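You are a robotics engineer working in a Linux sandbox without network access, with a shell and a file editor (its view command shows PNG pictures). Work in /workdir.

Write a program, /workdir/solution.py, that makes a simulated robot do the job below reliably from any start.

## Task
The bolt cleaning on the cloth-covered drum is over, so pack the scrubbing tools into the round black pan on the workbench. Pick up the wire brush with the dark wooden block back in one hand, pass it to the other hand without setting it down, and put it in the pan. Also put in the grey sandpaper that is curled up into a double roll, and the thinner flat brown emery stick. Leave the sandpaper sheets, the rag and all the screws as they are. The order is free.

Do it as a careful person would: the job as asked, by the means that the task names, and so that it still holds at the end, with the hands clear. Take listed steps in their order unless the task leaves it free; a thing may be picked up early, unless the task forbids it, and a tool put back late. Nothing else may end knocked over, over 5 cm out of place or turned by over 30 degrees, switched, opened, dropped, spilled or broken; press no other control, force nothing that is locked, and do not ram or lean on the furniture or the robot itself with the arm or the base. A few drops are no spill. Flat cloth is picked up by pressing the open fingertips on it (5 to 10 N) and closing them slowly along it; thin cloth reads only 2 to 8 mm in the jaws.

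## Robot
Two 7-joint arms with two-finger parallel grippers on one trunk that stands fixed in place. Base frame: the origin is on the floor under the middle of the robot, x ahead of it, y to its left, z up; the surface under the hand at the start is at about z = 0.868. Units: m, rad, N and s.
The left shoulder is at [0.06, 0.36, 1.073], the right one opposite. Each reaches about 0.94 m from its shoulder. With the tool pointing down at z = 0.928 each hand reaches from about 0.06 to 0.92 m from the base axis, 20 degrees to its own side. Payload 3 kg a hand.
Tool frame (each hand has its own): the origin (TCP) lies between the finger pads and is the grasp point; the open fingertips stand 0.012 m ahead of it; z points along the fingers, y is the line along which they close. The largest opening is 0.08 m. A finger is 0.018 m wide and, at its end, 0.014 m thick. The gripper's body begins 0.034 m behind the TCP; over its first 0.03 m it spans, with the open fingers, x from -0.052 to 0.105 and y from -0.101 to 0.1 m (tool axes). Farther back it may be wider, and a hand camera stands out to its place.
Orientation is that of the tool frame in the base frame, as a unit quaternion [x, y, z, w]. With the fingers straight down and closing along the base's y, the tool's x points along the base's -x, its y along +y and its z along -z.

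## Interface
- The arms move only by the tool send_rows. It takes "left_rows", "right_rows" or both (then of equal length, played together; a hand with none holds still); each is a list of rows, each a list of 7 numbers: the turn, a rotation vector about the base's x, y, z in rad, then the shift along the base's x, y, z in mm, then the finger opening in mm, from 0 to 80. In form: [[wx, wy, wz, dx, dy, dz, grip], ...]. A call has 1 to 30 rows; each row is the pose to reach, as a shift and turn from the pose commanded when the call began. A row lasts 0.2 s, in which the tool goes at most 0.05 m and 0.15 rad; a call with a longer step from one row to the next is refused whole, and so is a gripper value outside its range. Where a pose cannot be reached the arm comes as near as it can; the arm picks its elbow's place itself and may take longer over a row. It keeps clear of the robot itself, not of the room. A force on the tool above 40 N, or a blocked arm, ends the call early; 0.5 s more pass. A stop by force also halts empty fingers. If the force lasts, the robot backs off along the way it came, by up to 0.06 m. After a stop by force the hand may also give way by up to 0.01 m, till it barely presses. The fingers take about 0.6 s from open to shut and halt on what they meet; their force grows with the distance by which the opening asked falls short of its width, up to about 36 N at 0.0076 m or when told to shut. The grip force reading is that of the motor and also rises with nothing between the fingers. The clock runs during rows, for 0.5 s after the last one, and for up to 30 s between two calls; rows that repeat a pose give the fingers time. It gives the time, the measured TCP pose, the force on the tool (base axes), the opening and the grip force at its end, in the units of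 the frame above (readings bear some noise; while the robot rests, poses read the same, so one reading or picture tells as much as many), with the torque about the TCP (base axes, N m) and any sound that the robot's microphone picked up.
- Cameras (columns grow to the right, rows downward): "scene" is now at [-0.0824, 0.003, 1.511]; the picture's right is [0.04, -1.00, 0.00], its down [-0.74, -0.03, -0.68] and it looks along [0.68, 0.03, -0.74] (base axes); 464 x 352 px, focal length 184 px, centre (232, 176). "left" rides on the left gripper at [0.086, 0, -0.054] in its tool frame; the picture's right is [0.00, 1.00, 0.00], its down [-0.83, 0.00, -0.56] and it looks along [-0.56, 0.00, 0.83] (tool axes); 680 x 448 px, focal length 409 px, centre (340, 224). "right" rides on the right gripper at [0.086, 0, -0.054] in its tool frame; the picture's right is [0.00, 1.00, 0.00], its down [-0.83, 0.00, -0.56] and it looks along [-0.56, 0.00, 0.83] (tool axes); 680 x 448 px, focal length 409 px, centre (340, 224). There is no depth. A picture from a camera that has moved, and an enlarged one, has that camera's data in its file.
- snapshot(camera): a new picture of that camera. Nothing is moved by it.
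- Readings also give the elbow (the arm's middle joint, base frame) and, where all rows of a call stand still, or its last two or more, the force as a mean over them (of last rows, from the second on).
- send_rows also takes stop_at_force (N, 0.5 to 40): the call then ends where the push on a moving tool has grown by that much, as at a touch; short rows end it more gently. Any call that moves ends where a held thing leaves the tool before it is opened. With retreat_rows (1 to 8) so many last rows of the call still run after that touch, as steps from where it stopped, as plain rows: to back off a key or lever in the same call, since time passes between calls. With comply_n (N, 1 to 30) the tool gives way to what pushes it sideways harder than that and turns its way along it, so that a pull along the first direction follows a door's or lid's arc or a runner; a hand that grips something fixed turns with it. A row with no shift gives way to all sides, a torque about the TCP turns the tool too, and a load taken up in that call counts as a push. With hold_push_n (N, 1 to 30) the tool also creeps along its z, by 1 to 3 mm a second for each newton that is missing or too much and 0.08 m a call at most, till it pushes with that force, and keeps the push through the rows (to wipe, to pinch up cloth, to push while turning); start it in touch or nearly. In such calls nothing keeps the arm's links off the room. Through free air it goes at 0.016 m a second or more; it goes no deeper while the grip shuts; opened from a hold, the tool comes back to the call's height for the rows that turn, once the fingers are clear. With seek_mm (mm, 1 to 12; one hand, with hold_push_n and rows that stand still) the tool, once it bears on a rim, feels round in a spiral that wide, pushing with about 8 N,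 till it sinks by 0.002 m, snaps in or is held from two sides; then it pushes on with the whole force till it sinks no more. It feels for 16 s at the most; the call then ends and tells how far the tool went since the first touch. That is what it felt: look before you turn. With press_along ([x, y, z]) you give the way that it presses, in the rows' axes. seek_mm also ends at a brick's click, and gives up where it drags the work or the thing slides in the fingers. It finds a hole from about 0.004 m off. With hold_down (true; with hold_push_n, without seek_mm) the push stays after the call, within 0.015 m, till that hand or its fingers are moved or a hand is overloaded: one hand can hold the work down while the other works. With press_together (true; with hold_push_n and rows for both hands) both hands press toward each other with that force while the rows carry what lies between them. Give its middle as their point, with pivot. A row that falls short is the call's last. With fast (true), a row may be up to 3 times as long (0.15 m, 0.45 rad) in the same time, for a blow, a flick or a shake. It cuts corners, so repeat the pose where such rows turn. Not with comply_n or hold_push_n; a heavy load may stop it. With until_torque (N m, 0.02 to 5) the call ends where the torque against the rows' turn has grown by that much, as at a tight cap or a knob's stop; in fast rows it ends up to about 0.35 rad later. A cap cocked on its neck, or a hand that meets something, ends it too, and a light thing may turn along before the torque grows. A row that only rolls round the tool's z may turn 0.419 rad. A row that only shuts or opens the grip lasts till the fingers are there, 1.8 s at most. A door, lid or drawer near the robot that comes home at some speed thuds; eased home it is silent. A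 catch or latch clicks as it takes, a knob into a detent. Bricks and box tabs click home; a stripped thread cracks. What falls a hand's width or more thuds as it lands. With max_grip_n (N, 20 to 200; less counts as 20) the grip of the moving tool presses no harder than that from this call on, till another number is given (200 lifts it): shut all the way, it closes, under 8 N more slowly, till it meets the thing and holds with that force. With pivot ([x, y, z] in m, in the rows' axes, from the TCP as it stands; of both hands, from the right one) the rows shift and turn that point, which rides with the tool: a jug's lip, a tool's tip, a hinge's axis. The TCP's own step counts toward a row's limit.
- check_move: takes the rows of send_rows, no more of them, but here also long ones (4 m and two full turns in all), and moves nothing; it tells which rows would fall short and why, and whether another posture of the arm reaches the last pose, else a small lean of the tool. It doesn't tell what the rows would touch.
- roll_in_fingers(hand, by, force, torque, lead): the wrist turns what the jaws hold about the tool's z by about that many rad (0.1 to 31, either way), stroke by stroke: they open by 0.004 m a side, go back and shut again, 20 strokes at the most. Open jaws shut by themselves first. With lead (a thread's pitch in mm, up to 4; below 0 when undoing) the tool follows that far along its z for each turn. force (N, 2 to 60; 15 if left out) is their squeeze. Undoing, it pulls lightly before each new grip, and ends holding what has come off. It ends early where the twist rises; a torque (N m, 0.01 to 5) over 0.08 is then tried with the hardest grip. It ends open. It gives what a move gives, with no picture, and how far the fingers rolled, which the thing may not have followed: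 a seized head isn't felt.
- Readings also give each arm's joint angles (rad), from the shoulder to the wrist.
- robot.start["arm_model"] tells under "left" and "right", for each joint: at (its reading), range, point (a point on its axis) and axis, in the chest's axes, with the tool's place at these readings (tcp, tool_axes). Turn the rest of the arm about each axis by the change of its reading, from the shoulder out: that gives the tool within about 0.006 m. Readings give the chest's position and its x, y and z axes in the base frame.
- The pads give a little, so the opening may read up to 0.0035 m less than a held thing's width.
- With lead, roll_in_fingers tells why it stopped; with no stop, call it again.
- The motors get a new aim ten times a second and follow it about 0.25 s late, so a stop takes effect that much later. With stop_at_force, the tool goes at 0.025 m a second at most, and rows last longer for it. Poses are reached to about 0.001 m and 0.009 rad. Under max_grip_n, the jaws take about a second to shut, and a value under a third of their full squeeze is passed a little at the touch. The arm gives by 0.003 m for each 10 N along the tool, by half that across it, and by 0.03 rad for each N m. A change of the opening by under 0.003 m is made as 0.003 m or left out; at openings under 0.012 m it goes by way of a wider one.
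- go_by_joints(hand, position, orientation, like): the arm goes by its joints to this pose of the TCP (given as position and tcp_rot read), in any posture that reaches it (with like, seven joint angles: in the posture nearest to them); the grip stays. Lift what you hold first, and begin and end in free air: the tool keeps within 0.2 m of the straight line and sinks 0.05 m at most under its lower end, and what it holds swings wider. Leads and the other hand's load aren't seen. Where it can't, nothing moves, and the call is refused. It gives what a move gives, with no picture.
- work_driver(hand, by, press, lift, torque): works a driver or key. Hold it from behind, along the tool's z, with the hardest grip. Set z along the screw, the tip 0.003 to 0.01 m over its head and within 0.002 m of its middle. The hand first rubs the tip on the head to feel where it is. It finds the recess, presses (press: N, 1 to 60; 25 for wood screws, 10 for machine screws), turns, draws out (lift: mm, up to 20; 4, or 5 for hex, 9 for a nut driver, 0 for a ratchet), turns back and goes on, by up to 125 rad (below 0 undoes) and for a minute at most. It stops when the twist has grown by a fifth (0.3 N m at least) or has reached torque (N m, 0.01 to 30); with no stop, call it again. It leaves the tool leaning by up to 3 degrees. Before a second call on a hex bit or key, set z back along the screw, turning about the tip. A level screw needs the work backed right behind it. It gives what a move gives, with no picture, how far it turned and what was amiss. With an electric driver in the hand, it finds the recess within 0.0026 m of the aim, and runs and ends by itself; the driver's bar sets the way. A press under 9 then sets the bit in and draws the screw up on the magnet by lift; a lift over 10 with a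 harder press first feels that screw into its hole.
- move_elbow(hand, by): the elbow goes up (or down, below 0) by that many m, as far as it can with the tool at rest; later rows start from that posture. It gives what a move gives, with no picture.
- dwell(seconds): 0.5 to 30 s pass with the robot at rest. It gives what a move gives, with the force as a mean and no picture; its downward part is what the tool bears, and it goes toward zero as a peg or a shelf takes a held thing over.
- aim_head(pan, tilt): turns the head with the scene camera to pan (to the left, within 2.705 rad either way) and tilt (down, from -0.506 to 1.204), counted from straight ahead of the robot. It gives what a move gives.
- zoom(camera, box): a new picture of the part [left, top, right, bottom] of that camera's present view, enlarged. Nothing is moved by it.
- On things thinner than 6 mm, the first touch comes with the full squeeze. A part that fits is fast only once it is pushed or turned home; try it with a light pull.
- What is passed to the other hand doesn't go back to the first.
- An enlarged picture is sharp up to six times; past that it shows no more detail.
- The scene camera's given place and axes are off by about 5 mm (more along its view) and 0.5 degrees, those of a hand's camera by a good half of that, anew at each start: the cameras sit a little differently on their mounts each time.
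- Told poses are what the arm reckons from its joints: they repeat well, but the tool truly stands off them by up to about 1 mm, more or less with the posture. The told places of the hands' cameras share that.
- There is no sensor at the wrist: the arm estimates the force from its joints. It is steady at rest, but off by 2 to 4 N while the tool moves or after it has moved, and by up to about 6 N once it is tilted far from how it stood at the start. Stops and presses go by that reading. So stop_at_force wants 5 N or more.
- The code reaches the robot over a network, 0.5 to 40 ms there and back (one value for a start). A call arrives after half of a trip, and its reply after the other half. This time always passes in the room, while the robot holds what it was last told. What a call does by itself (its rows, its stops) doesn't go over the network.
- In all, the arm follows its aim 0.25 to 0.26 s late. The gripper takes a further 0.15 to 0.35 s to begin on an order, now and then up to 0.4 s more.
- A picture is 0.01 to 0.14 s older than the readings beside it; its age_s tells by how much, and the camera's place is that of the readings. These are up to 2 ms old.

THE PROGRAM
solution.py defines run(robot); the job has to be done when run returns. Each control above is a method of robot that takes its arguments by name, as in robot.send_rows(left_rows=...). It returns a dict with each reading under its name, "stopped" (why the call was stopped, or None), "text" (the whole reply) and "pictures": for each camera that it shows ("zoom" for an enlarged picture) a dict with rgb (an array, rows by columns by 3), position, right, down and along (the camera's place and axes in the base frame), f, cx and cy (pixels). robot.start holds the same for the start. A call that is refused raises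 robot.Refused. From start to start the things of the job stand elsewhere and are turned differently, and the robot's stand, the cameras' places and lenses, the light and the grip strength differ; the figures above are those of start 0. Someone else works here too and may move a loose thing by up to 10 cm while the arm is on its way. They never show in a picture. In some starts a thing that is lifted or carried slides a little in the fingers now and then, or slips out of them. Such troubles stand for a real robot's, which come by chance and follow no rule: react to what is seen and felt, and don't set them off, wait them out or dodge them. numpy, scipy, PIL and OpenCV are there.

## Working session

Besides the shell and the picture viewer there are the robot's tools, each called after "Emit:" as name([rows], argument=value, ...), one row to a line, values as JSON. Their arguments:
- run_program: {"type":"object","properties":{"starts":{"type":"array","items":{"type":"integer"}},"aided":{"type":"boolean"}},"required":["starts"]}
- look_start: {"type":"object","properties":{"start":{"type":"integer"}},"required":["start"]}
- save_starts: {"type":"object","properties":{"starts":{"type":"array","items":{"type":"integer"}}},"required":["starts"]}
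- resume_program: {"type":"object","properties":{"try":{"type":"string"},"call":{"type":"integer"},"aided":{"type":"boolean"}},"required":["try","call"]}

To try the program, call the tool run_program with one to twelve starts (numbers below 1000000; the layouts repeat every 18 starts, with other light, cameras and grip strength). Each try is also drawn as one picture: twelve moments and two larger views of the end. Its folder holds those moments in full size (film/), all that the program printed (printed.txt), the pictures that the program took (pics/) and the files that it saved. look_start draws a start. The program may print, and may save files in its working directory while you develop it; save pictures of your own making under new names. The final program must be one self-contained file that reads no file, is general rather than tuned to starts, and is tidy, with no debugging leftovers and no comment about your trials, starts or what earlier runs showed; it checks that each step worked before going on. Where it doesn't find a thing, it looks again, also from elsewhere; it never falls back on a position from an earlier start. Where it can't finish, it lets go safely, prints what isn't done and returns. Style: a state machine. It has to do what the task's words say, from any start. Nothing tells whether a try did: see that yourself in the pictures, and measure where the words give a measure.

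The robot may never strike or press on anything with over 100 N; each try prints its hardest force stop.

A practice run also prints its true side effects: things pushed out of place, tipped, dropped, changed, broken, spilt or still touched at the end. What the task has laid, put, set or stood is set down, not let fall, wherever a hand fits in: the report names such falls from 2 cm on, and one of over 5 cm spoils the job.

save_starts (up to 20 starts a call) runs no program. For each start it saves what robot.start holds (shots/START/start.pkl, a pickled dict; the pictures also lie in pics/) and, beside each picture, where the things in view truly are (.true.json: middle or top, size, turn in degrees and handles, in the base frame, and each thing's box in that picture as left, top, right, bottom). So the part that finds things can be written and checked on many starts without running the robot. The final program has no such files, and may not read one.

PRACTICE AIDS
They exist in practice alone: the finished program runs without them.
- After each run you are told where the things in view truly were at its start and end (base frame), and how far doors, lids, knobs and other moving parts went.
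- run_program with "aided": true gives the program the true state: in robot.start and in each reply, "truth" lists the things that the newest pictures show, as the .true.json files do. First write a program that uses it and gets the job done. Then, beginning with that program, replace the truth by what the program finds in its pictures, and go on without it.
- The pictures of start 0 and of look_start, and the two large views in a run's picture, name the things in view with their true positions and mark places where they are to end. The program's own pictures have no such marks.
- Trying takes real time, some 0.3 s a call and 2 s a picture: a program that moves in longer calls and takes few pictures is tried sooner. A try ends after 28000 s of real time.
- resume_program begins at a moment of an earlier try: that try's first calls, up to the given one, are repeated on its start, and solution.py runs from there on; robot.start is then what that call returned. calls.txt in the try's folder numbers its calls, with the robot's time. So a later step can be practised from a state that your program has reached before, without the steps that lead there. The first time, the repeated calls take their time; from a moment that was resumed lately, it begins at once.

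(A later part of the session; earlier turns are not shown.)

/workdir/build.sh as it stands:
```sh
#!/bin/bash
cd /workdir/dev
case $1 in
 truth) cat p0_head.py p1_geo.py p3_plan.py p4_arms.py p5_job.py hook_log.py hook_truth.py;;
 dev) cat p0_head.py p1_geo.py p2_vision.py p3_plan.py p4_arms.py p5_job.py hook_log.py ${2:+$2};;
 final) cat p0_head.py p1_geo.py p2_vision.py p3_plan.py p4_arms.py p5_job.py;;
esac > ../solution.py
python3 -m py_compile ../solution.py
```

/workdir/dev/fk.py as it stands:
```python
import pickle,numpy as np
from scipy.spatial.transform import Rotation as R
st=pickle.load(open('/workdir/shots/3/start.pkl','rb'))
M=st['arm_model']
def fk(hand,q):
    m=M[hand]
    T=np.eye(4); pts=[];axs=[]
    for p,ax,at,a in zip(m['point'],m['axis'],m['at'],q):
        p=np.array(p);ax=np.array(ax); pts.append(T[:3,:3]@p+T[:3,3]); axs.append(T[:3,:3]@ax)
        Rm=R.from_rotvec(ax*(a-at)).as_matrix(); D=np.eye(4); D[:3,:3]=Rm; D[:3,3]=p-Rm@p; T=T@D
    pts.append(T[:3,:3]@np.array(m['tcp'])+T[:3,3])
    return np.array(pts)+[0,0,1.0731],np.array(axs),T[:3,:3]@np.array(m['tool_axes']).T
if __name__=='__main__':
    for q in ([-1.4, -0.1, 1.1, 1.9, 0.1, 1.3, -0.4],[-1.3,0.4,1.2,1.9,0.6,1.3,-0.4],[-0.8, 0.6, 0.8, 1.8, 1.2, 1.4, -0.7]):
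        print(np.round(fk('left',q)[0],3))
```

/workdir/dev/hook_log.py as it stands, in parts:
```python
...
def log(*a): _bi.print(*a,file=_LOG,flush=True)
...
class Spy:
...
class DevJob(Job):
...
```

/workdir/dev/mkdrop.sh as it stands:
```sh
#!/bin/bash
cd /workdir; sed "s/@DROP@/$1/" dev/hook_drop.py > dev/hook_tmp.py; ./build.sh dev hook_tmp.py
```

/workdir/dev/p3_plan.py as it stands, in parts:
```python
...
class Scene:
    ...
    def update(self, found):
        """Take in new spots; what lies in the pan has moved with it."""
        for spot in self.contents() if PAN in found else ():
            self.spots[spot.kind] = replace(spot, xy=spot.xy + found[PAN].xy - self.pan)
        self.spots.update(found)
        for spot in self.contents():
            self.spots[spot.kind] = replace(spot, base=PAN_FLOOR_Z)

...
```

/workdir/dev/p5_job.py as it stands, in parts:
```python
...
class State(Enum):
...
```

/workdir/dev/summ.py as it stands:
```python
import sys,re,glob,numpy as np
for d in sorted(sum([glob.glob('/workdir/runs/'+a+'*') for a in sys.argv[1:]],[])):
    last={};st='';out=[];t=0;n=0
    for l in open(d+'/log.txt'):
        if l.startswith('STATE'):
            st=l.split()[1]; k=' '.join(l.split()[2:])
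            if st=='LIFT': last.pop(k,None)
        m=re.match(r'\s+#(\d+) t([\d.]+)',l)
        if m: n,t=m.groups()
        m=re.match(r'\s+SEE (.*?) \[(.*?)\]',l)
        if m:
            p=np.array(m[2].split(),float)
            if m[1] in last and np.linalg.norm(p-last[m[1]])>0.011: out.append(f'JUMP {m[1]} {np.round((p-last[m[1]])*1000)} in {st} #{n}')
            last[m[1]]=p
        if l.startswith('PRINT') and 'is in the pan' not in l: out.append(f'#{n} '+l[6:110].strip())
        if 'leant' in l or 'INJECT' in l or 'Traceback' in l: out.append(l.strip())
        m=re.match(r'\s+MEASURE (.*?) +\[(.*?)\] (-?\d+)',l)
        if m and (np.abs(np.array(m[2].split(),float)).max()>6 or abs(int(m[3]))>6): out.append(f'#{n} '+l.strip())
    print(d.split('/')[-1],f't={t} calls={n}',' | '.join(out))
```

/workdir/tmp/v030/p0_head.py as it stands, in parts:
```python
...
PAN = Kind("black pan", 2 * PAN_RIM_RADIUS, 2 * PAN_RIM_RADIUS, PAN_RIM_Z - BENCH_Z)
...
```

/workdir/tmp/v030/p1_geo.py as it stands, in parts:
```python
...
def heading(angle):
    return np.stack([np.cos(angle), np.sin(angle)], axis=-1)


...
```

Emit:
run_program(starts=[365,368,369,372,376,377], aided=true)

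```text
start 365: the program ran to its end; ended at 136 s after 81 calls; force stops 0; side effects: none; picture: runs/033_start365/film.png
truly, at the start (base frame, m): wire brush middle [0.727, -0.128, 0.893], turned 12.0 degrees; black drain pan middle [0.677, 0.207, 0.901], turned 180.0 degrees; curled sandpaper roll middle [0.574, -0.029, 0.878], turned 87.0 degrees; rolled emery stick middle [0.698, -0.021, 0.874], turned -175.0 degrees; grey polishing rag middle [0.622, -0.197, 0.881], its own corners [[0.644, -0.253, 0.871], [0.675, -0.172, 0.875], [0.57, -0.185, 0.873], [0.597, -0.239, 0.878]], 99% lying open; threaded rod middle [0.606, -0.215, 0.871], turned 29.0 degrees; cast alloy bracket middle [0.613, -0.154, 0.878], turned 154.0 degrees; orange fine sandpaper middle [0.565, -0.22, 0.872], its own corners [[0.614, -0.246, 0.869], [0.589, -0.165, 0.869], [0.527, -0.175, 0.888], [0.571, -0.303, 0.872]], 100% lying open; printed cover cloth middle [0.582, -0.235, 0.87], its own corners [[0.832, -0.411, 0.868], [0.783, -0.009, 0.869], [0.318, -0.083, 0.825], [0.423, -0.492, 0.834]], 95% lying open; flange bolt middle [0.572, -0.157, 0.874], turned 172.0 degrees; worn grey sandpaper middle [0.682, -0.241, 0.869], its own corners [[0.754, -0.234, 0.869], [0.722, -0.176, 0.869], [0.617, -0.251, 0.869], [0.635, -0.303, 0.869]], 100% lying open; grease tin lid middle [0.605, 0.417, 0.889], turned 96.0 degrees; yellow paper scrap middle [0.612, -0.121, 0.869], its own corners [[0.618, -0.135, 0.869], [0.628, -0.12, 0.869], [0.604, -0.109, 0.869], [0.598, -0.122, 0.869]], 100% lying open; pan head screw middle [0.558, -0.306, 0.872], turned 51.0 degrees; grease tin middle [0.605, 0.417, 0.878], turned 96.0 degrees; clip nut middle [0.559, -0.325, 0.871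], turned 144.0 degrees
truly, at the end (base frame, m): wire brush middle [0.675, 0.212, 0.9], turned -7.0 degrees; black drain pan middle [0.674, 0.202, 0.901], turned -179.0 degrees; curled sandpaper roll middle [0.662, 0.157, 0.88], turned 168.0 degrees; rolled emery stick middle [0.681, 0.249, 0.877], turned 167.0 degrees; square screw tub middle [0.648, -0.378, 0.898], turned 101.0 degrees; polish tin lid middle [0.607, 0.543, 0.889], turned 96.0 degrees; polish tin middle [0.607, 0.543, 0.878], turned 96.0 degrees; long bolt middle [0.745, -0.355, 0.874], turned 32.0 degrees; grease tin lid middle [0.605, 0.417, 0.889], turned 96.0 degrees; nylon chain guide middle [0.71, 0.417, 0.877], turned 176.0 degrees; grease tin middle [0.605, 0.417, 0.878], turned 96.0 degrees; alloy brake lever middle [0.808, 0.522, 0.874], turned 104.0 degrees; steel wash pan middle [0.662, 0.685, 0.898], turned 96.0 degrees; tan sandpaper strip middle [0.792, -0.321, 0.869], its own corners [[0.83, -0.315, 0.872], [0.82, -0.286, 0.869], [0.751, -0.328, 0.869], [0.767, -0.356, 0.869]], 100% lying open; grey sandpaper strip middle [0.778, -0.3, 0.869], its own corners [[0.838, -0.295, 0.874], [0.808, -0.252, 0.869], [0.719, -0.306, 0.869], [0.748, -0.345, 0.869]], 100% lying open; worn grey sandpaper middle [0.682, -0.241, 0.869], its own corners [[0.754, -0.234, 0.869], [0.722, -0.176, 0.869], [0.617, -0.251, 0.869], [0.635, -0.303, 0.869]], 100% lying open
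The emery stick is in the pan.
The sandpaper roll is in the pan.
The wire brush is in the pan.

start 368: the program ran to its end; ended at 181 s after 99 calls; force stops 0; side effects: none; picture: runs/033_start368/film.png
truly, at the start (base frame, m): wire brush middle [0.677, -0.347, 0.893], turned 2.0 degrees; black drain pan middle [0.766, -0.031, 0.901], turned -167.0 degrees; curled sandpaper roll middle [0.519, -0.227, 0.877], turned -143.0 degrees; rolled emery stick middle [0.665, -0.236, 0.874], turned 176.0 degrees; grease tin lid middle [0.646, 0.211, 0.889], turned 87.0 degrees; orange fine sandpaper middle [0.502, -0.411, 0.872], its own corners [[0.545, -0.444, 0.869], [0.534, -0.36, 0.869], [0.471, -0.36, 0.888], [0.494, -0.493, 0.872]], 100% lying open; fairing screw middle [0.381, -0.283, 0.876], turned 87.0 degrees; flange bolt middle [0.519, -0.349, 0.874], turned 162.0 degrees; red trim screw middle [0.367, -0.458, 0.873], turned 107.0 degrees; grease tin middle [0.646, 0.211, 0.878], turned 87.0 degrees; pan head screw middle [0.379, -0.496, 0.88], turned 29.0 degrees; hex bolt middle [0.472, -0.472, 0.872], turned 36.0 degrees; long bolt middle [0.386, -0.482, 0.873], turned 37.0 degrees; hex bolt middle [0.448, -0.483, 0.873], turned -178.0 degrees; long bolt middle [0.463, -0.477, 0.872], turned -152.0 degrees; printed cover cloth middle [0.516, -0.428, 0.87], its own corners [[0.733, -0.643, 0.868], [0.751, -0.239, 0.869], [0.281, -0.234, 0.825], [0.316, -0.655, 0.834]], 95% lying open
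truly, at the end (base frame, m): wire brush middle [0.767, -0.03, 0.91], turned 17.0 degrees; black drain pan middle [0.767, -0.031, 0.901], turned -167.0 degrees; curled sandpaper roll middle [0.753, 0.013, 0.88], turned -164.0 degrees; rolled emery stick middle [0.784, -0.083, 0.877], turned -164.0 degrees; polish tin lid middle [0.669, 0.335, 0.889], turned 87.0 degrees; polish tin middle [0.669, 0.335, 0.878], turned 87.0 degrees; steel wash pan middle [0.747, 0.466, 0.898], turned 87.0 degrees; grey polishing rag middle [0.56, -0.394, 0.881], its own corners [[0.573, -0.453, 0.872], [0.618, -0.377, 0.877], [0.508, -0.377, 0.873], [0.528, -0.434, 0.879]], 100% lying open; worn grey sandpaper middle [0.613, -0.451, 0.869], its own corners [[0.685, -0.456, 0.869], [0.663, -0.394, 0.869], [0.547, -0.449, 0.869], [0.556, -0.504, 0.869]], 100% lying open; cast alloy bracket middle [0.562, -0.356, 0.878], turned 147.0 degrees; grease tin lid middle [0.646, 0.211, 0.889], turned 87.0 degrees; grey sandpaper strip middle [0.699, -0.524, 0.869], its own corners [[0.759, -0.53, 0.874], [0.736, -0.483, 0.869], [0.639, -0.521, 0.869], [0.661, -0.564, 0.869]], 100% lying open; grease tin middle [0.646, 0.211, 0.878], turned 87.0 degrees; tan sandpaper strip middle [0.709, -0.548, 0.869], its own corners [[0.747, -0.548, 0.872], [0.742, -0.518, 0.869], [0.667, -0.547, 0.869], [0.678, -0.578, 0.869]], 100% lying open; printed cover cloth middle [0.516, -0.428, 0.87], its own corners [[0.733, -0.643, 0.868], [0.752, -0.239, 0.869], [0.28, -0.234, 0.825], [0.316, -0.655, 0.834]], 95% lying open; orange fine sandpaper middle [0.502, -0.411, 0.872], its own corners [[0.545, -0.444, 0.869], [0.534, -0.36, 0.869], [0.471, -0.36, 0.888], [0.494, -0.493, 0.872]], 100% lying open
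show: the wire brush left the left hand
The emery stick is in the pan.
The sandpaper roll is in the pan.
The wire brush is in the pan.

start 369: the program ran to its end; ended at 194 s after 102 calls; force stops 0; side effects: none; picture: runs/033_start369/film.png
truly, at the start (base frame, m): wire brush middle [0.728, -0.251, 0.893], turned 2.0 degrees; black drain pan middle [0.824, 0.031, 0.901], turned 157.0 degrees; curled sandpaper roll middle [0.537, -0.127, 0.877], turned -54.0 degrees; rolled emery stick middle [0.718, -0.14, 0.874], turned 175.0 degrees; grease tin lid middle [0.705, 0.308, 0.889], turned 86.0 degrees; grease tin middle [0.705, 0.308, 0.878], turned 86.0 degrees; grey polishing rag middle [0.612, -0.3, 0.881], its own corners [[0.623, -0.359, 0.871], [0.669, -0.285, 0.875], [0.563, -0.279, 0.873], [0.58, -0.337, 0.878]], 99% lying open; orange fine sandpaper middle [0.552, -0.313, 0.872], its own corners [[0.595, -0.346, 0.869], [0.585, -0.263, 0.869], [0.522, -0.261, 0.888], [0.543, -0.395, 0.872]], 100% lying open; threaded rod middle [0.593, -0.314, 0.871], turned 18.0 degrees; cast alloy bracket middle [0.61, -0.256, 0.878], turned 144.0 degrees; printed cover cloth middle [0.566, -0.33, 0.87], its own corners [[0.781, -0.547, 0.868], [0.804, -0.143, 0.869], [0.333, -0.133, 0.825], [0.364, -0.555, 0.834]], 95% lying open; flange bolt middle [0.57, -0.251, 0.874], turned 161.0 degrees; nylon chain guide middle [0.807, 0.289, 0.877], turned 166.0 degrees; worn grey sandpaper middle [0.663, -0.354, 0.869], its own corners [[0.735, -0.36, 0.869], [0.714, -0.297, 0.869], [0.597, -0.352, 0.869], [0.606, -0.406, 0.869]], 100% lying open; yellow paper scrap middle [0.616, -0.224, 0.869], its own corners [[0.619, -0.239, 0.869],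 [0.632, -0.225, 0.869], [0.61, -0.21, 0.869], [0.602, -0.221, 0.869]], 100% lying open; polish tin lid middle [0.728, 0.431, 0.889], turned 86.0 degrees
truly, at the end (base frame, m): wire brush middle [0.827, 0.038, 0.898], turned 170.0 degrees; black drain pan middle [0.826, 0.03, 0.901], turned 157.0 degrees; curled sandpaper roll middle [0.815, -0.013, 0.881], turned -13.0 degrees; rolled emery stick middle [0.84, 0.079, 0.877], turned 160.0 degrees; polish tin lid middle [0.728, 0.431, 0.889], turned 86.0 degrees; grease tin lid middle [0.705, 0.308, 0.889], turned 86.0 degrees; polish tin middle [0.728, 0.431, 0.878], turned 86.0 degrees; grease tin middle [0.705, 0.308, 0.878], turned 86.0 degrees; worn grey sandpaper middle [0.663, -0.353, 0.869], its own corners [[0.735, -0.359, 0.869], [0.713, -0.297, 0.869], [0.597, -0.351, 0.869], [0.606, -0.406, 0.869]], 100% lying open; grey polishing rag middle [0.612, -0.299, 0.881], its own corners [[0.623, -0.358, 0.871], [0.668, -0.284, 0.873], [0.563, -0.279, 0.873], [0.579, -0.336, 0.878]], 100% lying open; square screw tub middle [0.605, -0.482, 0.898], turned 91.0 degrees; long bolt middle [0.705, -0.477, 0.874], turned 22.0 degrees; grey sandpaper strip middle [0.748, -0.428, 0.869], its own corners [[0.807, -0.434, 0.873], [0.785, -0.387, 0.869], [0.688, -0.424, 0.869], [0.71, -0.468, 0.869]], 100% lying open; tan sandpaper strip middle [0.757, -0.452, 0.869], its own corners [[0.795, -0.452, 0.871], [0.791, -0.422, 0.869], [0.716, -0.451, 0.869], [0.727, -0.482, 0.869]], 100% lying open; printed cover cloth middle [0.566, -0.33, 0.87], its own corners [[0.781, -0.547, 0.868], [0.803, -0.142, 0.868], [0.335, -0.133, 0.825], [0.364, -0.555, 0.834]], 95% lying open; cast alloy bracket middle [0.61, -0.255, 0.878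], turned 144.0 degrees
show: the wire brush left the left hand
The emery stick is in the pan.
The sandpaper roll is in the pan.
The wire brush is in the pan.

start 372: the program ran to its end; ended at 194 s after 99 calls; force stops 0; side effects: none; picture: runs/033_start372/film.png
truly, at the start (base frame, m): wire brush middle [0.748, -0.229, 0.893], turned 5.0 degrees; black drain pan middle [0.877, 0.064, 0.901], turned 127.0 degrees; curled sandpaper roll middle [0.537, -0.131, 0.877], turned -140.0 degrees; rolled emery stick middle [0.732, -0.119, 0.874], turned 178.0 degrees; orange fine sandpaper middle [0.576, -0.301, 0.872], its own corners [[0.621, -0.332, 0.869], [0.607, -0.249, 0.869], [0.544, -0.251, 0.888], [0.572, -0.383, 0.872]], 100% lying open; hex bolt middle [0.549, -0.362, 0.872], turned 38.0 degrees; hex bolt middle [0.526, -0.375, 0.873], turned -175.0 degrees; long bolt middle [0.54, -0.369, 0.872], turned -150.0 degrees; flange bolt middle [0.591, -0.238, 0.874], turned 165.0 degrees; long bolt middle [0.464, -0.377, 0.873], turned 40.0 degrees; printed cover cloth middle [0.591, -0.317, 0.87], its own corners [[0.818, -0.522, 0.868], [0.818, -0.118, 0.869], [0.348, -0.134, 0.825], [0.402, -0.553, 0.834]], 95% lying open; flange bolt middle [0.507, -0.392, 0.873], turned -96.0 degrees; pan head screw middle [0.537, -0.397, 0.875], turned 98.0 degrees; grey polishing rag middle [0.635, -0.284, 0.881], its own corners [[0.65, -0.342, 0.871], [0.691, -0.266, 0.875], [0.585, -0.266, 0.873], [0.605, -0.323, 0.878]], 99% lying open; pan head screw middle [0.559, -0.385, 0.872], turned 44.0 degrees; flange bolt middle [0.48, -0.398, 0.873], turned 132.0 degrees
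truly, at the end (base frame, m): wire brush middle [0.878, 0.063, 0.9], turned -15.0 degrees; black drain pan middle [0.879, 0.069, 0.901], turned 127.0 degrees; curled sandpaper roll middle [0.872, 0.021, 0.881], turned 173.0 degrees; rolled emery stick middle [0.894, 0.11, 0.877], turned 163.0 degrees; grease tin lid middle [0.694, 0.327, 0.889], turned 89.0 degrees; polish tin lid middle [0.711, 0.452, 0.889], turned 89.0 degrees; square screw tub middle [0.639, -0.467, 0.898], turned 94.0 degrees; worn grey sandpaper middle [0.689, -0.335, 0.869], its own corners [[0.762, -0.337, 0.869], [0.737, -0.276, 0.869], [0.624, -0.337, 0.869], [0.635, -0.391, 0.869]], 100% lying open; grey polishing rag middle [0.636, -0.287, 0.88], its own corners [[0.649, -0.346, 0.872], [0.694, -0.267, 0.877], [0.584, -0.269, 0.872], [0.602, -0.326, 0.878]], 100% lying open; long bolt middle [0.738, -0.456, 0.874], turned 25.0 degrees; grey sandpaper strip middle [0.778, -0.405, 0.869], its own corners [[0.838, -0.408, 0.874], [0.814, -0.362, 0.869], [0.718, -0.405, 0.869], [0.742, -0.446, 0.869]], 100% lying open; printed cover cloth middle [0.591, -0.317, 0.87], its own corners [[0.818, -0.522, 0.868], [0.818, -0.114, 0.879], [0.348, -0.134, 0.826], [0.402, -0.553, 0.834]], 95% lying open; tan sandpaper strip middle [0.789, -0.428, 0.869], its own corners [[0.827, -0.427, 0.872], [0.821, -0.397, 0.869], [0.748, -0.43, 0.869], [0.76, -0.46, 0.869]], 100% lying open; nylon chain guide middle [0.798, 0.314, 0.877], turned 169.0 degrees; orange fine sandpaper middle [0.574, -0.3, 0.871], its own corners [[0.62, -0.331, 0.869], [0.604, -0.248, 0.869], [0.537, -0.251, 0.883], [0.572, -0.383, 0.872]], 100% lying open; cast alloy bracket middle [0.636, -0.246, 0.878], turned 142.0 degrees
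show: the wire brush left the right hand
The emery stick is in the pan.
The sandpaper roll is in the pan.
The wire brush is in the pan.

start 376: the program ran to its end; ended at 188 s after 100 calls; force stops 0; side effects: wire brush was dropped, not set down; wire brush was let fall 7 cm into its place; picture: runs/033_start376/film.png
truly, at the start (base frame, m): wire brush middle [0.759, -0.254, 0.893], turned 5.0 degrees; black drain pan middle [0.81, 0.055, 0.901], turned -112.0 degrees; curled sandpaper roll middle [0.534, -0.179, 0.877], turned 122.0 degrees; rolled emery stick middle [0.743, -0.144, 0.874], turned 178.0 degrees; grease tin lid middle [0.707, 0.303, 0.889], turned 89.0 degrees; grease tin middle [0.707, 0.303, 0.878], turned 89.0 degrees; flange bolt middle [0.523, -0.446, 0.877], turned 35.0 degrees; pan head screw middle [0.497, -0.455, 0.88], turned 87.0 degrees; pan head screw middle [0.467, -0.414, 0.88], turned 31.0 degrees; pan head screw middle [0.502, -0.457, 0.876], turned -33.0 degrees; pan head screw middle [0.534, -0.439, 0.875], turned -173.0 degrees; flange bolt middle [0.516, -0.416, 0.873], turned -96.0 degrees; pan head screw middle [0.546, -0.421, 0.875], turned 98.0 degrees; long bolt middle [0.483, -0.439, 0.876], turned 107.0 degrees; flange bolt middle [0.508, -0.439, 0.873], turned -97.0 degrees; long bolt middle [0.524, -0.425, 0.872], turned -100.0 degrees
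truly, at the end (base frame, m): wire brush middle [0.814, 0.068, 0.898], turned -8.0 degrees; black drain pan middle [0.811, 0.054, 0.901], turned -112.0 degrees; curled sandpaper roll middle [0.801, 0.01, 0.88], turned 167.0 degrees; rolled emery stick middle [0.833, 0.102, 0.877], turned 162.0 degrees; polish tin lid middle [0.725, 0.428, 0.889], turned 89.0 degrees; grease tin lid middle [0.707, 0.303, 0.889], turned 89.0 degrees; polish tin middle [0.725, 0.428, 0.878], turned 89.0 degrees; grey polishing rag middle [0.645, -0.309, 0.881], its own corners [[0.66, -0.367, 0.871], [0.701, -0.291, 0.873], [0.595, -0.29, 0.873], [0.615, -0.347, 0.878]], 100% lying open; worn grey sandpaper middle [0.699, -0.36, 0.869], its own corners [[0.771, -0.362, 0.869], [0.747, -0.301, 0.869], [0.633, -0.361, 0.869], [0.644, -0.415, 0.869]], 100% lying open; grease tin middle [0.707, 0.303, 0.878], turned 89.0 degrees; square screw tub middle [0.648, -0.491, 0.898], turned 94.0 degrees; printed cover cloth middle [0.601, -0.341, 0.87], its own corners [[0.826, -0.547, 0.868], [0.83, -0.142, 0.868], [0.359, -0.156, 0.825], [0.41, -0.576, 0.834]], 95% lying open; orange fine sandpaper middle [0.586, -0.324, 0.872], its own corners [[0.631, -0.356, 0.869], [0.617, -0.273, 0.869], [0.554, -0.275, 0.888], [0.581, -0.407, 0.872]], 100% lying open; long bolt middle [0.747, -0.481, 0.874], turned 25.0 degrees; cast alloy bracket middle [0.641, -0.265, 0.878], turned 147.0 degrees; grey sandpaper strip middle [0.787, -0.43, 0.869], its own corners [[0.847, -0.434, 0.874], [0.823, -0.387, 0.869], [0.727, -0.429, 0.869], [0.751, -0.471, 0.869]], 100% lying open
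carry: the wire brush left the left hand
The emery stick is in the pan.
The sandpaper roll is in the pan.
The wire brush is in the pan.

start 377: the program ran to its end; ended at 230 s after 134 calls; force stops 0; side effects: wire brush on the floor; wire brush was dropped, not set down; wire brush was let fall 96 cm into its place; picture: runs/033_start377/film.png
truly, at the start (base frame, m): wire brush middle [0.826, -0.335, 0.893], turned 4.0 degrees; black drain pan middle [0.801, 0.014, 0.901], turned 88.0 degrees; curled sandpaper roll middle [0.524, -0.375, 0.877], turned 0.0 degrees; rolled emery stick middle [0.811, -0.225, 0.874], turned 177.0 degrees; brake pad pin middle [0.485, -0.425, 0.872], turned 156.0 degrees; fairing screw middle [0.496, -0.455, 0.875], turned 86.0 degrees; fairing screw middle [0.46, -0.493, 0.874], turned -142.0 degrees; red trim screw middle [0.519, -0.454, 0.873], turned 108.0 degrees; fairing screw middle [0.498, -0.476, 0.876], turned 95.0 degrees; flange bolt middle [0.515, -0.47, 0.876], turned 60.0 degrees; pan head screw middle [0.514, -0.481, 0.878], turned -132.0 degrees; flange bolt middle [0.512, -0.479, 0.874], turned 123.0 degrees; flange bolt middle [0.498, -0.494, 0.874], turned -104.0 degrees; pan head screw middle [0.49, -0.503, 0.872], turned -61.0 degrees; fairing screw middle [0.528, -0.279, 0.876], turned 88.0 degrees; flange bolt middle [0.477, -0.513, 0.874], turned -126.0 degrees
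truly, at the end (base frame, m): wire brush middle [0.662, 0.016, 0.025], turned -63.0 degrees; black drain pan middle [0.802, 0.018, 0.901], turned 89.0 degrees; curled sandpaper roll middle [0.811, 0.05, 0.885], turned -26.0 degrees; rolled emery stick middle [0.826, 0.06, 0.877], turned 155.0 degrees; grey polishing rag middle [0.712, -0.388, 0.881], its own corners [[0.726, -0.447, 0.871], [0.768, -0.371, 0.873], [0.662, -0.37, 0.873], [0.681, -0.427, 0.878]], 100% lying open; threaded rod middle [0.693, -0.404, 0.871], turned 32.0 degrees; orange fine sandpaper middle [0.653, -0.404, 0.872], its own corners [[0.697, -0.436, 0.869], [0.684, -0.352, 0.869], [0.621, -0.353, 0.888], [0.647, -0.486, 0.872]], 100% lying open; printed cover cloth middle [0.667, -0.421, 0.87], its own corners [[0.89, -0.629, 0.868], [0.898, -0.224, 0.868], [0.427, -0.233, 0.825], [0.473, -0.653, 0.834]], 95% lying open; cast alloy bracket middle [0.708, -0.344, 0.878], turned 146.0 degrees; flange bolt middle [0.668, -0.341, 0.874], turned 164.0 degrees; polish tin lid middle [0.8, 0.347, 0.889], turned 88.0 degrees; hex bolt middle [0.625, -0.465, 0.872], turned 37.0 degrees; long bolt middle [0.615, -0.471, 0.872], turned -151.0 degrees; pan head screw middle [0.634, -0.488, 0.872], turned 43.0 degrees; worn grey sandpaper middle [0.765, -0.44, 0.869], its own corners [[0.837, -0.444, 0.869], [0.813, -0.382, 0.869], [0.699, -0.441, 0.869], [0.71, -0.495, 0.869]], 100% lying open; yellow paper scrap middle [0.713, -0.312, 0.869], its own corners [[0.717, -0.327, 0.869], [0.729, -0.313, 0.869], [0.706, -0.298, 0.869], [0.699, -0.31, 0.869]], 100% lying open
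carry: the wire brush left the left hand
The emery stick is in the pan.
The sandpaper roll is in the pan.
Not done: the wire brush is not in the pan.
```

```bash
cd /workdir && python dev/summ.py 033 | cut -c1-300; n=$(grep -n INJECT runs/033_start377/log.txt | cut -d: -f1); sed -n "$((n-8)),$((n+6))p" runs/033_start377/log.txt | cut -c1-200; python dev/elb.py 033; dev/mkdrop.sh "[('b','rows',26.2,26.8)]"
```

```text
033_start365 t=135.6 calls=81 INJECT drop wire brush SET_DOWN at [-0.018  0.008  0.041]
033_start368 t=180.9 calls=99 INJECT drop wire brush SHOW at [-0.223 -0.176  0.197] | #66 show: the wire brush left the left hand
033_start369 t=194.4 calls=102 INJECT drop wire brush SHOW at [-0.244 -0.209  0.205] | #71 show: the wire brush left the left hand
033_start372 t=193.8 calls=99 INJECT drop wire brush SHOW at [-0.301 -0.239  0.199] | #60 show: the wire brush left the right hand | #76 MEASURE wire brush  [ 1. -0.  8.] -2
033_start376 t=188.0 calls=100 INJECT drop wire brush CARRY at [-0.012  0.011  0.13 ] | #72 carry: the wire brush left the left hand
033_start377 t=230.4 calls=134 INJECT drop wire brush CARRY at [-0.151 -0.143  0.185] | #91 carry: the wire brush left the left hand | JUMP sandpaper roll [10. -6.] in CHOOSE #120 | #134 Not done: the wire brush is not in the pan.
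  #86 t156.0 l n14 [0.5998, -0.1762, 1.0768] q [0.8, 0.9, -0.2, 0.7, 0.3, 1.6, 1.2] F [0.2, 0.8, -1.0] gap 0.0511 37.0 
  #86 t156.0 r n14 [0.6387, -0.3736, 1.0629] q [-0.4, 0.8, 0.1, 1.3, 1.0, 2.3, -0.7] F [-2.1, 2.4, -1.5] gap 0.08 0.1 
      inhand left [ 0. -1.  1.] tilt 90 dyaw 0 tall 53
  #87 PIC v27_SHOW_r
    MEASURE wire brush  [1. 0. 1.] -2
STATE CARRY wire brush
      inhand left [ 2. -0.  2.] tilt 90 dyaw 0 tall 53
  #88 t158.1 go_by_joints right [ 0.68 -0.56  1.16] [-0.43, 0.82, 0.13, 1.26, 1.0, 2.27, -0.67] -> [-0.29, 0.29, -0.03, 1.46, 0.01, 1.39, -0.32] None []
INJECT drop wire brush CARRY at [-0.151 -0.143  0.185]
  #89 t160.8 l n9 [0.6483, -0.1268, 1.0541] q [0.7, 0.8, -0.1, 0.9, 0.1, 1.4, 0.1] F [1.0, -0.1, -1.3] gap 0.0511 37.2 
      inhand left [ 1. -1.  2.] tilt 85 dyaw 0 tall 80
  #90 t162.2 l n2 [0.6483, -0.1268, 1.054] q [0.7, 0.8, -0.1, 0.9, 0.1, 1.4, 0.1] F [0.9, -0.1, -0.7] gap 0.063 0.0 
      TEXT ['heard: thud, thud']
      inhand left [ 63. 168. 991.] tilt 53 dyaw -32 tall 88
   MOVED black drain pan [0.8, 0.015, 0.901] 89.0 -> [0.802, 0.018, 0.901] 89.0 tilt 0
033_start365 5 l elbow 0.22,0.40 gbj j3 0.4 APPROACH wristy 0.51 gbj 3 low 1.052 | r elbow 0.25,0.44 gbj j3 0.6 PASS wristy 0.44 gbj 2 low 0.964
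033_start368 8 l elbow 0.20,0.37 gbj j3 0.5 CARRY wristy 0.38 gbj 3 low 0.994 | r elbow 0.32,0.50 RECOVER j3 -0.8 LIFT wristy 0.69 gbj 4 low 0.960
033_start369 9 l elbow 0.20,0.37 gbj j3 0.6 INSPECT wristy 0.38 gbj 5 low 1.043 | r elbow 0.33,0.51 RECOVER j3 0.3 APPROACH wristy 0.69 gbj 3 low 0.963
033_start372 12 l elbow -0.02,0.38 RECOVER j3 0.7 CARRY wristy 0.38 gbj 4 low 0.988 | r elbow 0.31,0.45 gbj j3 0.3 APPROACH wristy 0.57 gbj 3 low 0.962
033_start376 16 l elbow 0.20,0.37 gbj j3 0.6 INSPECT wristy 0.38 gbj 3 low 1.041 | r elbow 0.34,0.47 PASS j3 0.4 LIFT wristy 0.58 gbj 4 low 0.962
033_start377 17 l elbow 0.02,0.39 gbj j3 0.3 SHOW wristy 0.38 gbj 5 low 1.036 | r elbow 0.33,0.47 gbj j3 -0.5 gbj wristy 0.59 gbj 4 low 0.963
```

Emit:
run_program(starts=[365,383,380], aided=true)

```text
start 365: the program ran to its end; ended at 180 s after 100 calls; force stops 0; side effects: none; picture: runs/034_start365/film.png
truly, at the start (base frame, m): wire brush middle [0.727, -0.128, 0.893], turned 12.0 degrees; black drain pan middle [0.677, 0.207, 0.901], turned 180.0 degrees; curled sandpaper roll middle [0.574, -0.029, 0.878], turned 87.0 degrees; rolled emery stick middle [0.698, -0.021, 0.874], turned -175.0 degrees; grey polishing rag middle [0.622, -0.197, 0.881], its own corners [[0.644, -0.253, 0.871], [0.675, -0.172, 0.875], [0.57, -0.185, 0.873], [0.597, -0.239, 0.878]], 99% lying open; threaded rod middle [0.606, -0.215, 0.871], turned 29.0 degrees; cast alloy bracket middle [0.613, -0.154, 0.878], turned 154.0 degrees; orange fine sandpaper middle [0.565, -0.22, 0.872], its own corners [[0.614, -0.246, 0.869], [0.589, -0.165, 0.869], [0.527, -0.175, 0.888], [0.571, -0.303, 0.872]], 100% lying open; printed cover cloth middle [0.582, -0.235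, 0.87], its own corners [[0.832, -0.411, 0.868], [0.783, -0.009, 0.869], [0.318, -0.083, 0.825], [0.423, -0.492, 0.834]], 95% lying open; flange bolt middle [0.572, -0.157, 0.874], turned 172.0 degrees; worn grey sandpaper middle [0.682, -0.241, 0.869], its own corners [[0.754, -0.234, 0.869], [0.722, -0.176, 0.869], [0.617, -0.251, 0.869], [0.635, -0.303, 0.869]], 100% lying open; grease tin lid middle [0.605, 0.417, 0.889], turned 96.0 degrees; yellow paper scrap middle [0.612, -0.121, 0.869], its own corners [[0.618, -0.135, 0.869], [0.628, -0.12, 0.869], [0.604, -0.109, 0.869], [0.598, -0.122, 0.869]], 100% lying open; pan head screw middle [0.558, -0.306, 0.872], turned 51.0 degrees; grease tin middle [0.605, 0.417, 0.878], turned 96.0 degrees; clip nut middle [0.559, -0.325, 0.871], turned 144.0 degrees
truly, at the end (base frame, m): wire brush middle [0.674, 0.206, 0.897], turned 166.0 degrees; black drain pan middle [0.677, 0.207, 0.901], turned 180.0 degrees; curled sandpaper roll middle [0.664, 0.162, 0.88], turned 167.0 degrees; rolled emery stick middle [0.686, 0.252, 0.877], turned 166.0 degrees; square screw tub middle [0.648, -0.377, 0.898], turned 101.0 degrees; polish tin lid middle [0.607, 0.543, 0.889], turned 96.0 degrees; polish tin middle [0.607, 0.543, 0.878], turned 96.0 degrees; long bolt middle [0.745, -0.355, 0.874], turned 32.0 degrees; grease tin lid middle [0.605, 0.417, 0.889], turned 96.0 degrees; nylon chain guide middle [0.71, 0.417, 0.877], turned 176.0 degrees; steel wash pan middle [0.662, 0.685, 0.898], turned 96.0 degrees; grease tin middle [0.605, 0.417, 0.878], turned 96.0 degrees; alloy brake lever middle [0.808, 0.522, 0.874], turned 104.0 degrees; tan sandpaper strip middle [0.792, -0.321, 0.869], its own corners [[0.83, -0.315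, 0.872], [0.82, -0.286, 0.869], [0.751, -0.328, 0.869], [0.767, -0.356, 0.869]], 100% lying open; grey sandpaper strip middle [0.778, -0.3, 0.869], its own corners [[0.838, -0.295, 0.874], [0.808, -0.252, 0.869], [0.719, -0.306, 0.869], [0.748, -0.345, 0.869]], 100% lying open; worn grey sandpaper middle [0.682, -0.241, 0.869], its own corners [[0.754, -0.234, 0.869], [0.722, -0.176, 0.869], [0.617, -0.251, 0.869], [0.635, -0.303, 0.869]], 100% lying open
pass: the wire brush left the right hand
The emery stick is in the pan.
The sandpaper roll is in the pan.
The wire brush is in the pan.

start 383: the program ran to its end; ended at 165 s after 96 calls; force stops 0; side effects: none; picture: runs/034_start383/film.png
truly, at the start (base frame, m): wire brush middle [0.727, -0.128, 0.893], turned 12.0 degrees; black drain pan middle [0.677, 0.207, 0.901], turned 180.0 degrees; curled sandpaper roll middle [0.574, -0.029, 0.878], turned 87.0 degrees; rolled emery stick middle [0.698, -0.021, 0.874], turned -175.0 degrees; grey polishing rag middle [0.622, -0.197, 0.881], its own corners [[0.644, -0.253, 0.871], [0.675, -0.172, 0.875], [0.57, -0.185, 0.873], [0.597, -0.239, 0.878]], 99% lying open; orange fine sandpaper middle [0.565, -0.22, 0.872], its own corners [[0.614, -0.246, 0.869], [0.589, -0.165, 0.869], [0.527, -0.175, 0.888], [0.571, -0.303, 0.872]], 100% lying open; flange bolt middle [0.572, -0.157, 0.874], turned 172.0 degrees; cast alloy bracket middle [0.613, -0.154, 0.878], turned 154.0 degrees; threaded rod middle [0.606, -0.215, 0.871], turned 29.0 degrees; printed cover cloth middle [0.582, -0.235, 0.87], its own corners [[0.832, -0.411, 0.868], [0.783, -0.009, 0.869], [0.318, -0.083, 0.825], [0.423, -0.492, 0.834]], 95% lying open; hex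 bolt middle [0.546, -0.285, 0.872], turned 45.0 degrees; long bolt middle [0.538, -0.292, 0.872], turned -143.0 degrees; hex bolt middle [0.525, -0.301, 0.873], turned -168.0 degrees; pan head screw middle [0.558, -0.306, 0.872], turned 51.0 degrees; yellow paper scrap middle [0.612, -0.121, 0.869], its own corners [[0.618, -0.135, 0.869], [0.628, -0.12, 0.869], [0.604, -0.109, 0.869], [0.598, -0.122, 0.869]], 100% lying open; pan head screw middle [0.538, -0.321, 0.875], turned 105.0 degrees
truly, at the end (base frame, m): wire brush middle [0.673, 0.206, 0.897], turned -4.0 degrees; black drain pan middle [0.675, 0.206, 0.901], turned 180.0 degrees; curled sandpaper roll middle [0.662, 0.161, 0.88], turned 167.0 degrees; rolled emery stick middle [0.686, 0.255, 0.877], turned 166.0 degrees; square screw tub middle [0.648, -0.378, 0.898], turned 101.0 degrees; polish tin lid middle [0.607, 0.543, 0.889], turned 96.0 degrees; polish tin middle [0.607, 0.543, 0.878], turned 96.0 degrees; long bolt middle [0.745, -0.355, 0.874], turned 32.0 degrees; grease tin lid middle [0.605, 0.417, 0.889], turned 96.0 degrees; nylon chain guide middle [0.71, 0.417, 0.877], turned 176.0 degrees; steel wash pan middle [0.662, 0.685, 0.898], turned 96.0 degrees; alloy brake lever middle [0.808, 0.522, 0.874], turned 104.0 degrees; grease tin middle [0.605, 0.417, 0.878], turned 96.0 degrees; tan sandpaper strip middle [0.792, -0.321, 0.869], its own corners [[0.83, -0.315, 0.872], [0.82, -0.286, 0.869], [0.751, -0.328, 0.869], [0.767, -0.356, 0.869]], 100% lying open; grey sandpaper strip middle [0.779, -0.3, 0.869], its own corners [[0.838, -0.295, 0.873], [0.808, -0.252, 0.869], [0.719, -0.306, 0.869], [0.748, -0.345, 0.869]], 100% lying open; worn grey sandpaper middle [0.682, -0.241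, 0.869], its own corners [[0.754, -0.234, 0.869], [0.722, -0.176, 0.869], [0.617, -0.251, 0.869], [0.635, -0.303, 0.869]], 100% lying open
pass: the wire brush left the right hand
The emery stick is in the pan.
The sandpaper roll is in the pan.
The wire brush is in the pan.

start 380: the program ran to its end; ended at 175 s after 100 calls; force stops 0; side effects: none; picture: runs/034_start380/film.png
truly, at the start (base frame, m): wire brush middle [0.663, -0.147, 0.893], turned 7.0 degrees; black drain pan middle [0.614, 0.216, 0.901], turned 94.0 degrees; curled sandpaper roll middle [0.436, -0.048, 0.878], turned 166.0 degrees; rolled emery stick middle [0.642, -0.038, 0.874], turned -179.0 degrees; grease tin lid middle [0.586, 0.406, 0.889], turned 91.0 degrees; orange fine sandpaper middle [0.494, -0.226, 0.872], its own corners [[0.54, -0.255, 0.869], [0.522, -0.173, 0.869], [0.459, -0.178, 0.888], [0.493, -0.308, 0.872]], 100% lying open; hex bolt middle [0.469, -0.289, 0.872], turned 41.0 degrees; grease tin middle [0.586, 0.406, 0.878], turned 91.0 degrees; long bolt middle [0.46, -0.295, 0.872], turned -147.0 degrees; printed cover cloth middle [0.509, -0.242, 0.87], its own corners [[0.744, -0.437, 0.868], [0.728, -0.033, 0.869], [0.258, -0.068, 0.826], [0.329, -0.485, 0.834]], 95% lying open; grey polishing rag middle [0.552, -0.207, 0.881], its own corners [[0.569, -0.265, 0.871], [0.607, -0.187, 0.875], [0.501, -0.191, 0.873], [0.523, -0.247, 0.878]], 99% lying open; hex bolt middle [0.447, -0.303, 0.873], turned -173.0 degrees; pan head screw middle [0.48, -0.311, 0.872], turned 46.0 degrees; pan head screw middle [0.459, -0.324, 0.875], turned 100.0 degrees; threaded rod middle [0.535, -0.223, 0.871], turned 24.0 degrees; flange bolt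 middle [0.506, -0.163, 0.874], turned 167.0 degrees
truly, at the end (base frame, m): wire brush middle [0.612, 0.219, 0.897], turned -179.0 degrees; black drain pan middle [0.615, 0.216, 0.901], turned 94.0 degrees; curled sandpaper roll middle [0.609, 0.169, 0.88], turned 176.0 degrees; rolled emery stick middle [0.618, 0.274, 0.877], turned 172.0 degrees; polish tin lid middle [0.597, 0.532, 0.889], turned 91.0 degrees; long bolt middle [0.661, -0.374, 0.874], turned 27.0 degrees; polish tin middle [0.597, 0.532, 0.878], turned 91.0 degrees; steel wash pan middle [0.664, 0.669, 0.898], turned 91.0 degrees; tan sandpaper strip middle [0.711, -0.345, 0.869], its own corners [[0.749, -0.342, 0.872], [0.742, -0.312, 0.869], [0.67, -0.348, 0.869], [0.684, -0.377, 0.869]], 100% lying open; square screw tub middle [0.563, -0.389, 0.898], turned 97.0 degrees; grey sandpaper strip middle [0.7, -0.322, 0.869], its own corners [[0.76, -0.323, 0.873], [0.733, -0.277, 0.869], [0.64, -0.324, 0.869], [0.666, -0.365, 0.869]], 100% lying open; alloy brake lever middle [0.796, 0.494, 0.874], turned 99.0 degrees; grease tin lid middle [0.586, 0.406, 0.889], turned 91.0 degrees; nylon chain guide middle [0.69, 0.397, 0.877], turned 171.0 degrees; worn grey sandpaper middle [0.608, -0.256, 0.869], its own corners [[0.68, -0.255, 0.869], [0.653, -0.195, 0.869], [0.543, -0.26, 0.869], [0.556, -0.314, 0.869]], 100% lying open; grease tin middle [0.586, 0.406, 0.878], turned 91.0 degrees
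pass: the wire brush left the right hand
The emery stick is in the pan.
The sandpaper roll is in the pan.
The wire brush is in the pan.
```

```bash
cd /workdir && python dev/summ.py 034 | cut -c1-300; grep -h NUDGE runs/034*/log.txt; cat > dev/hook_move.py <<'E'


# development only: spoils the belief about where things are
class MoveJob(DevJob):
    def spoil(s,kind):
        if not hasattr(s,'rng'): s.rng=np.random.default_rng(int(np.asarray(s.robot.start['pictures']['left']['rgb']).sum()))
        d=s.rng.uniform(0.03,0.1)*heading(s.rng.uniform(0,7)); p=s.scene.spots[kind]
        log('INJECT belief',kind.name,np.round(d,3))
        s.scene.update({kind:replace(p,xy=p.xy+d,yaw=p.yaw+(0 if kind is PAN else s.rng.uniform(-.5,.5)))}); s.last_places[kind]=p.xy+d
    done=set()
    def look(s,hand,picture=None):
        r=DevJob.look(s,hand,picture)
        if s.robot.state is State.APPROACH and s.kind in r and s.kind not in s.done:
            s.done.add(s.kind); s.spoil(s.kind)
        return r
    def carry(s):
        if (s.kind,1) not in s.done:
            s.done.add((s.kind,1)); s.spoil(PAN)
        return DevJob.carry(s)
def run(robot):
    spy=Spy(robot); job=MoveJob(spy); spy.job=job
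    try: job.run()
    except Exception: log(_tb.format_exc()); raise
E
./build.sh dev hook_move.py
```

```text
034_start365 t=180.1 calls=100 INJECT drop wire brush PASS at [ 0.007 -0.216  0.202] | #62 pass: the wire brush left the right hand | #79 MEASURE wire brush  [ 3. -0. 12.] -6
034_start380 t=174.7 calls=100 INJECT drop wire brush PASS at [ 0.045 -0.232  0.203] | #62 pass: the wire brush left the right hand | #79 MEASURE wire brush  [-1.  0. 13.] 4
034_start383 t=164.9 calls=96 INJECT drop wire brush PASS at [ 0.036 -0.24   0.203] | #59 pass: the wire brush left the right hand | #75 MEASURE wire brush  [-13.  -0.  16.] -5 | #84 MEASURE wire brush  [11.  0.  4.] 1
```

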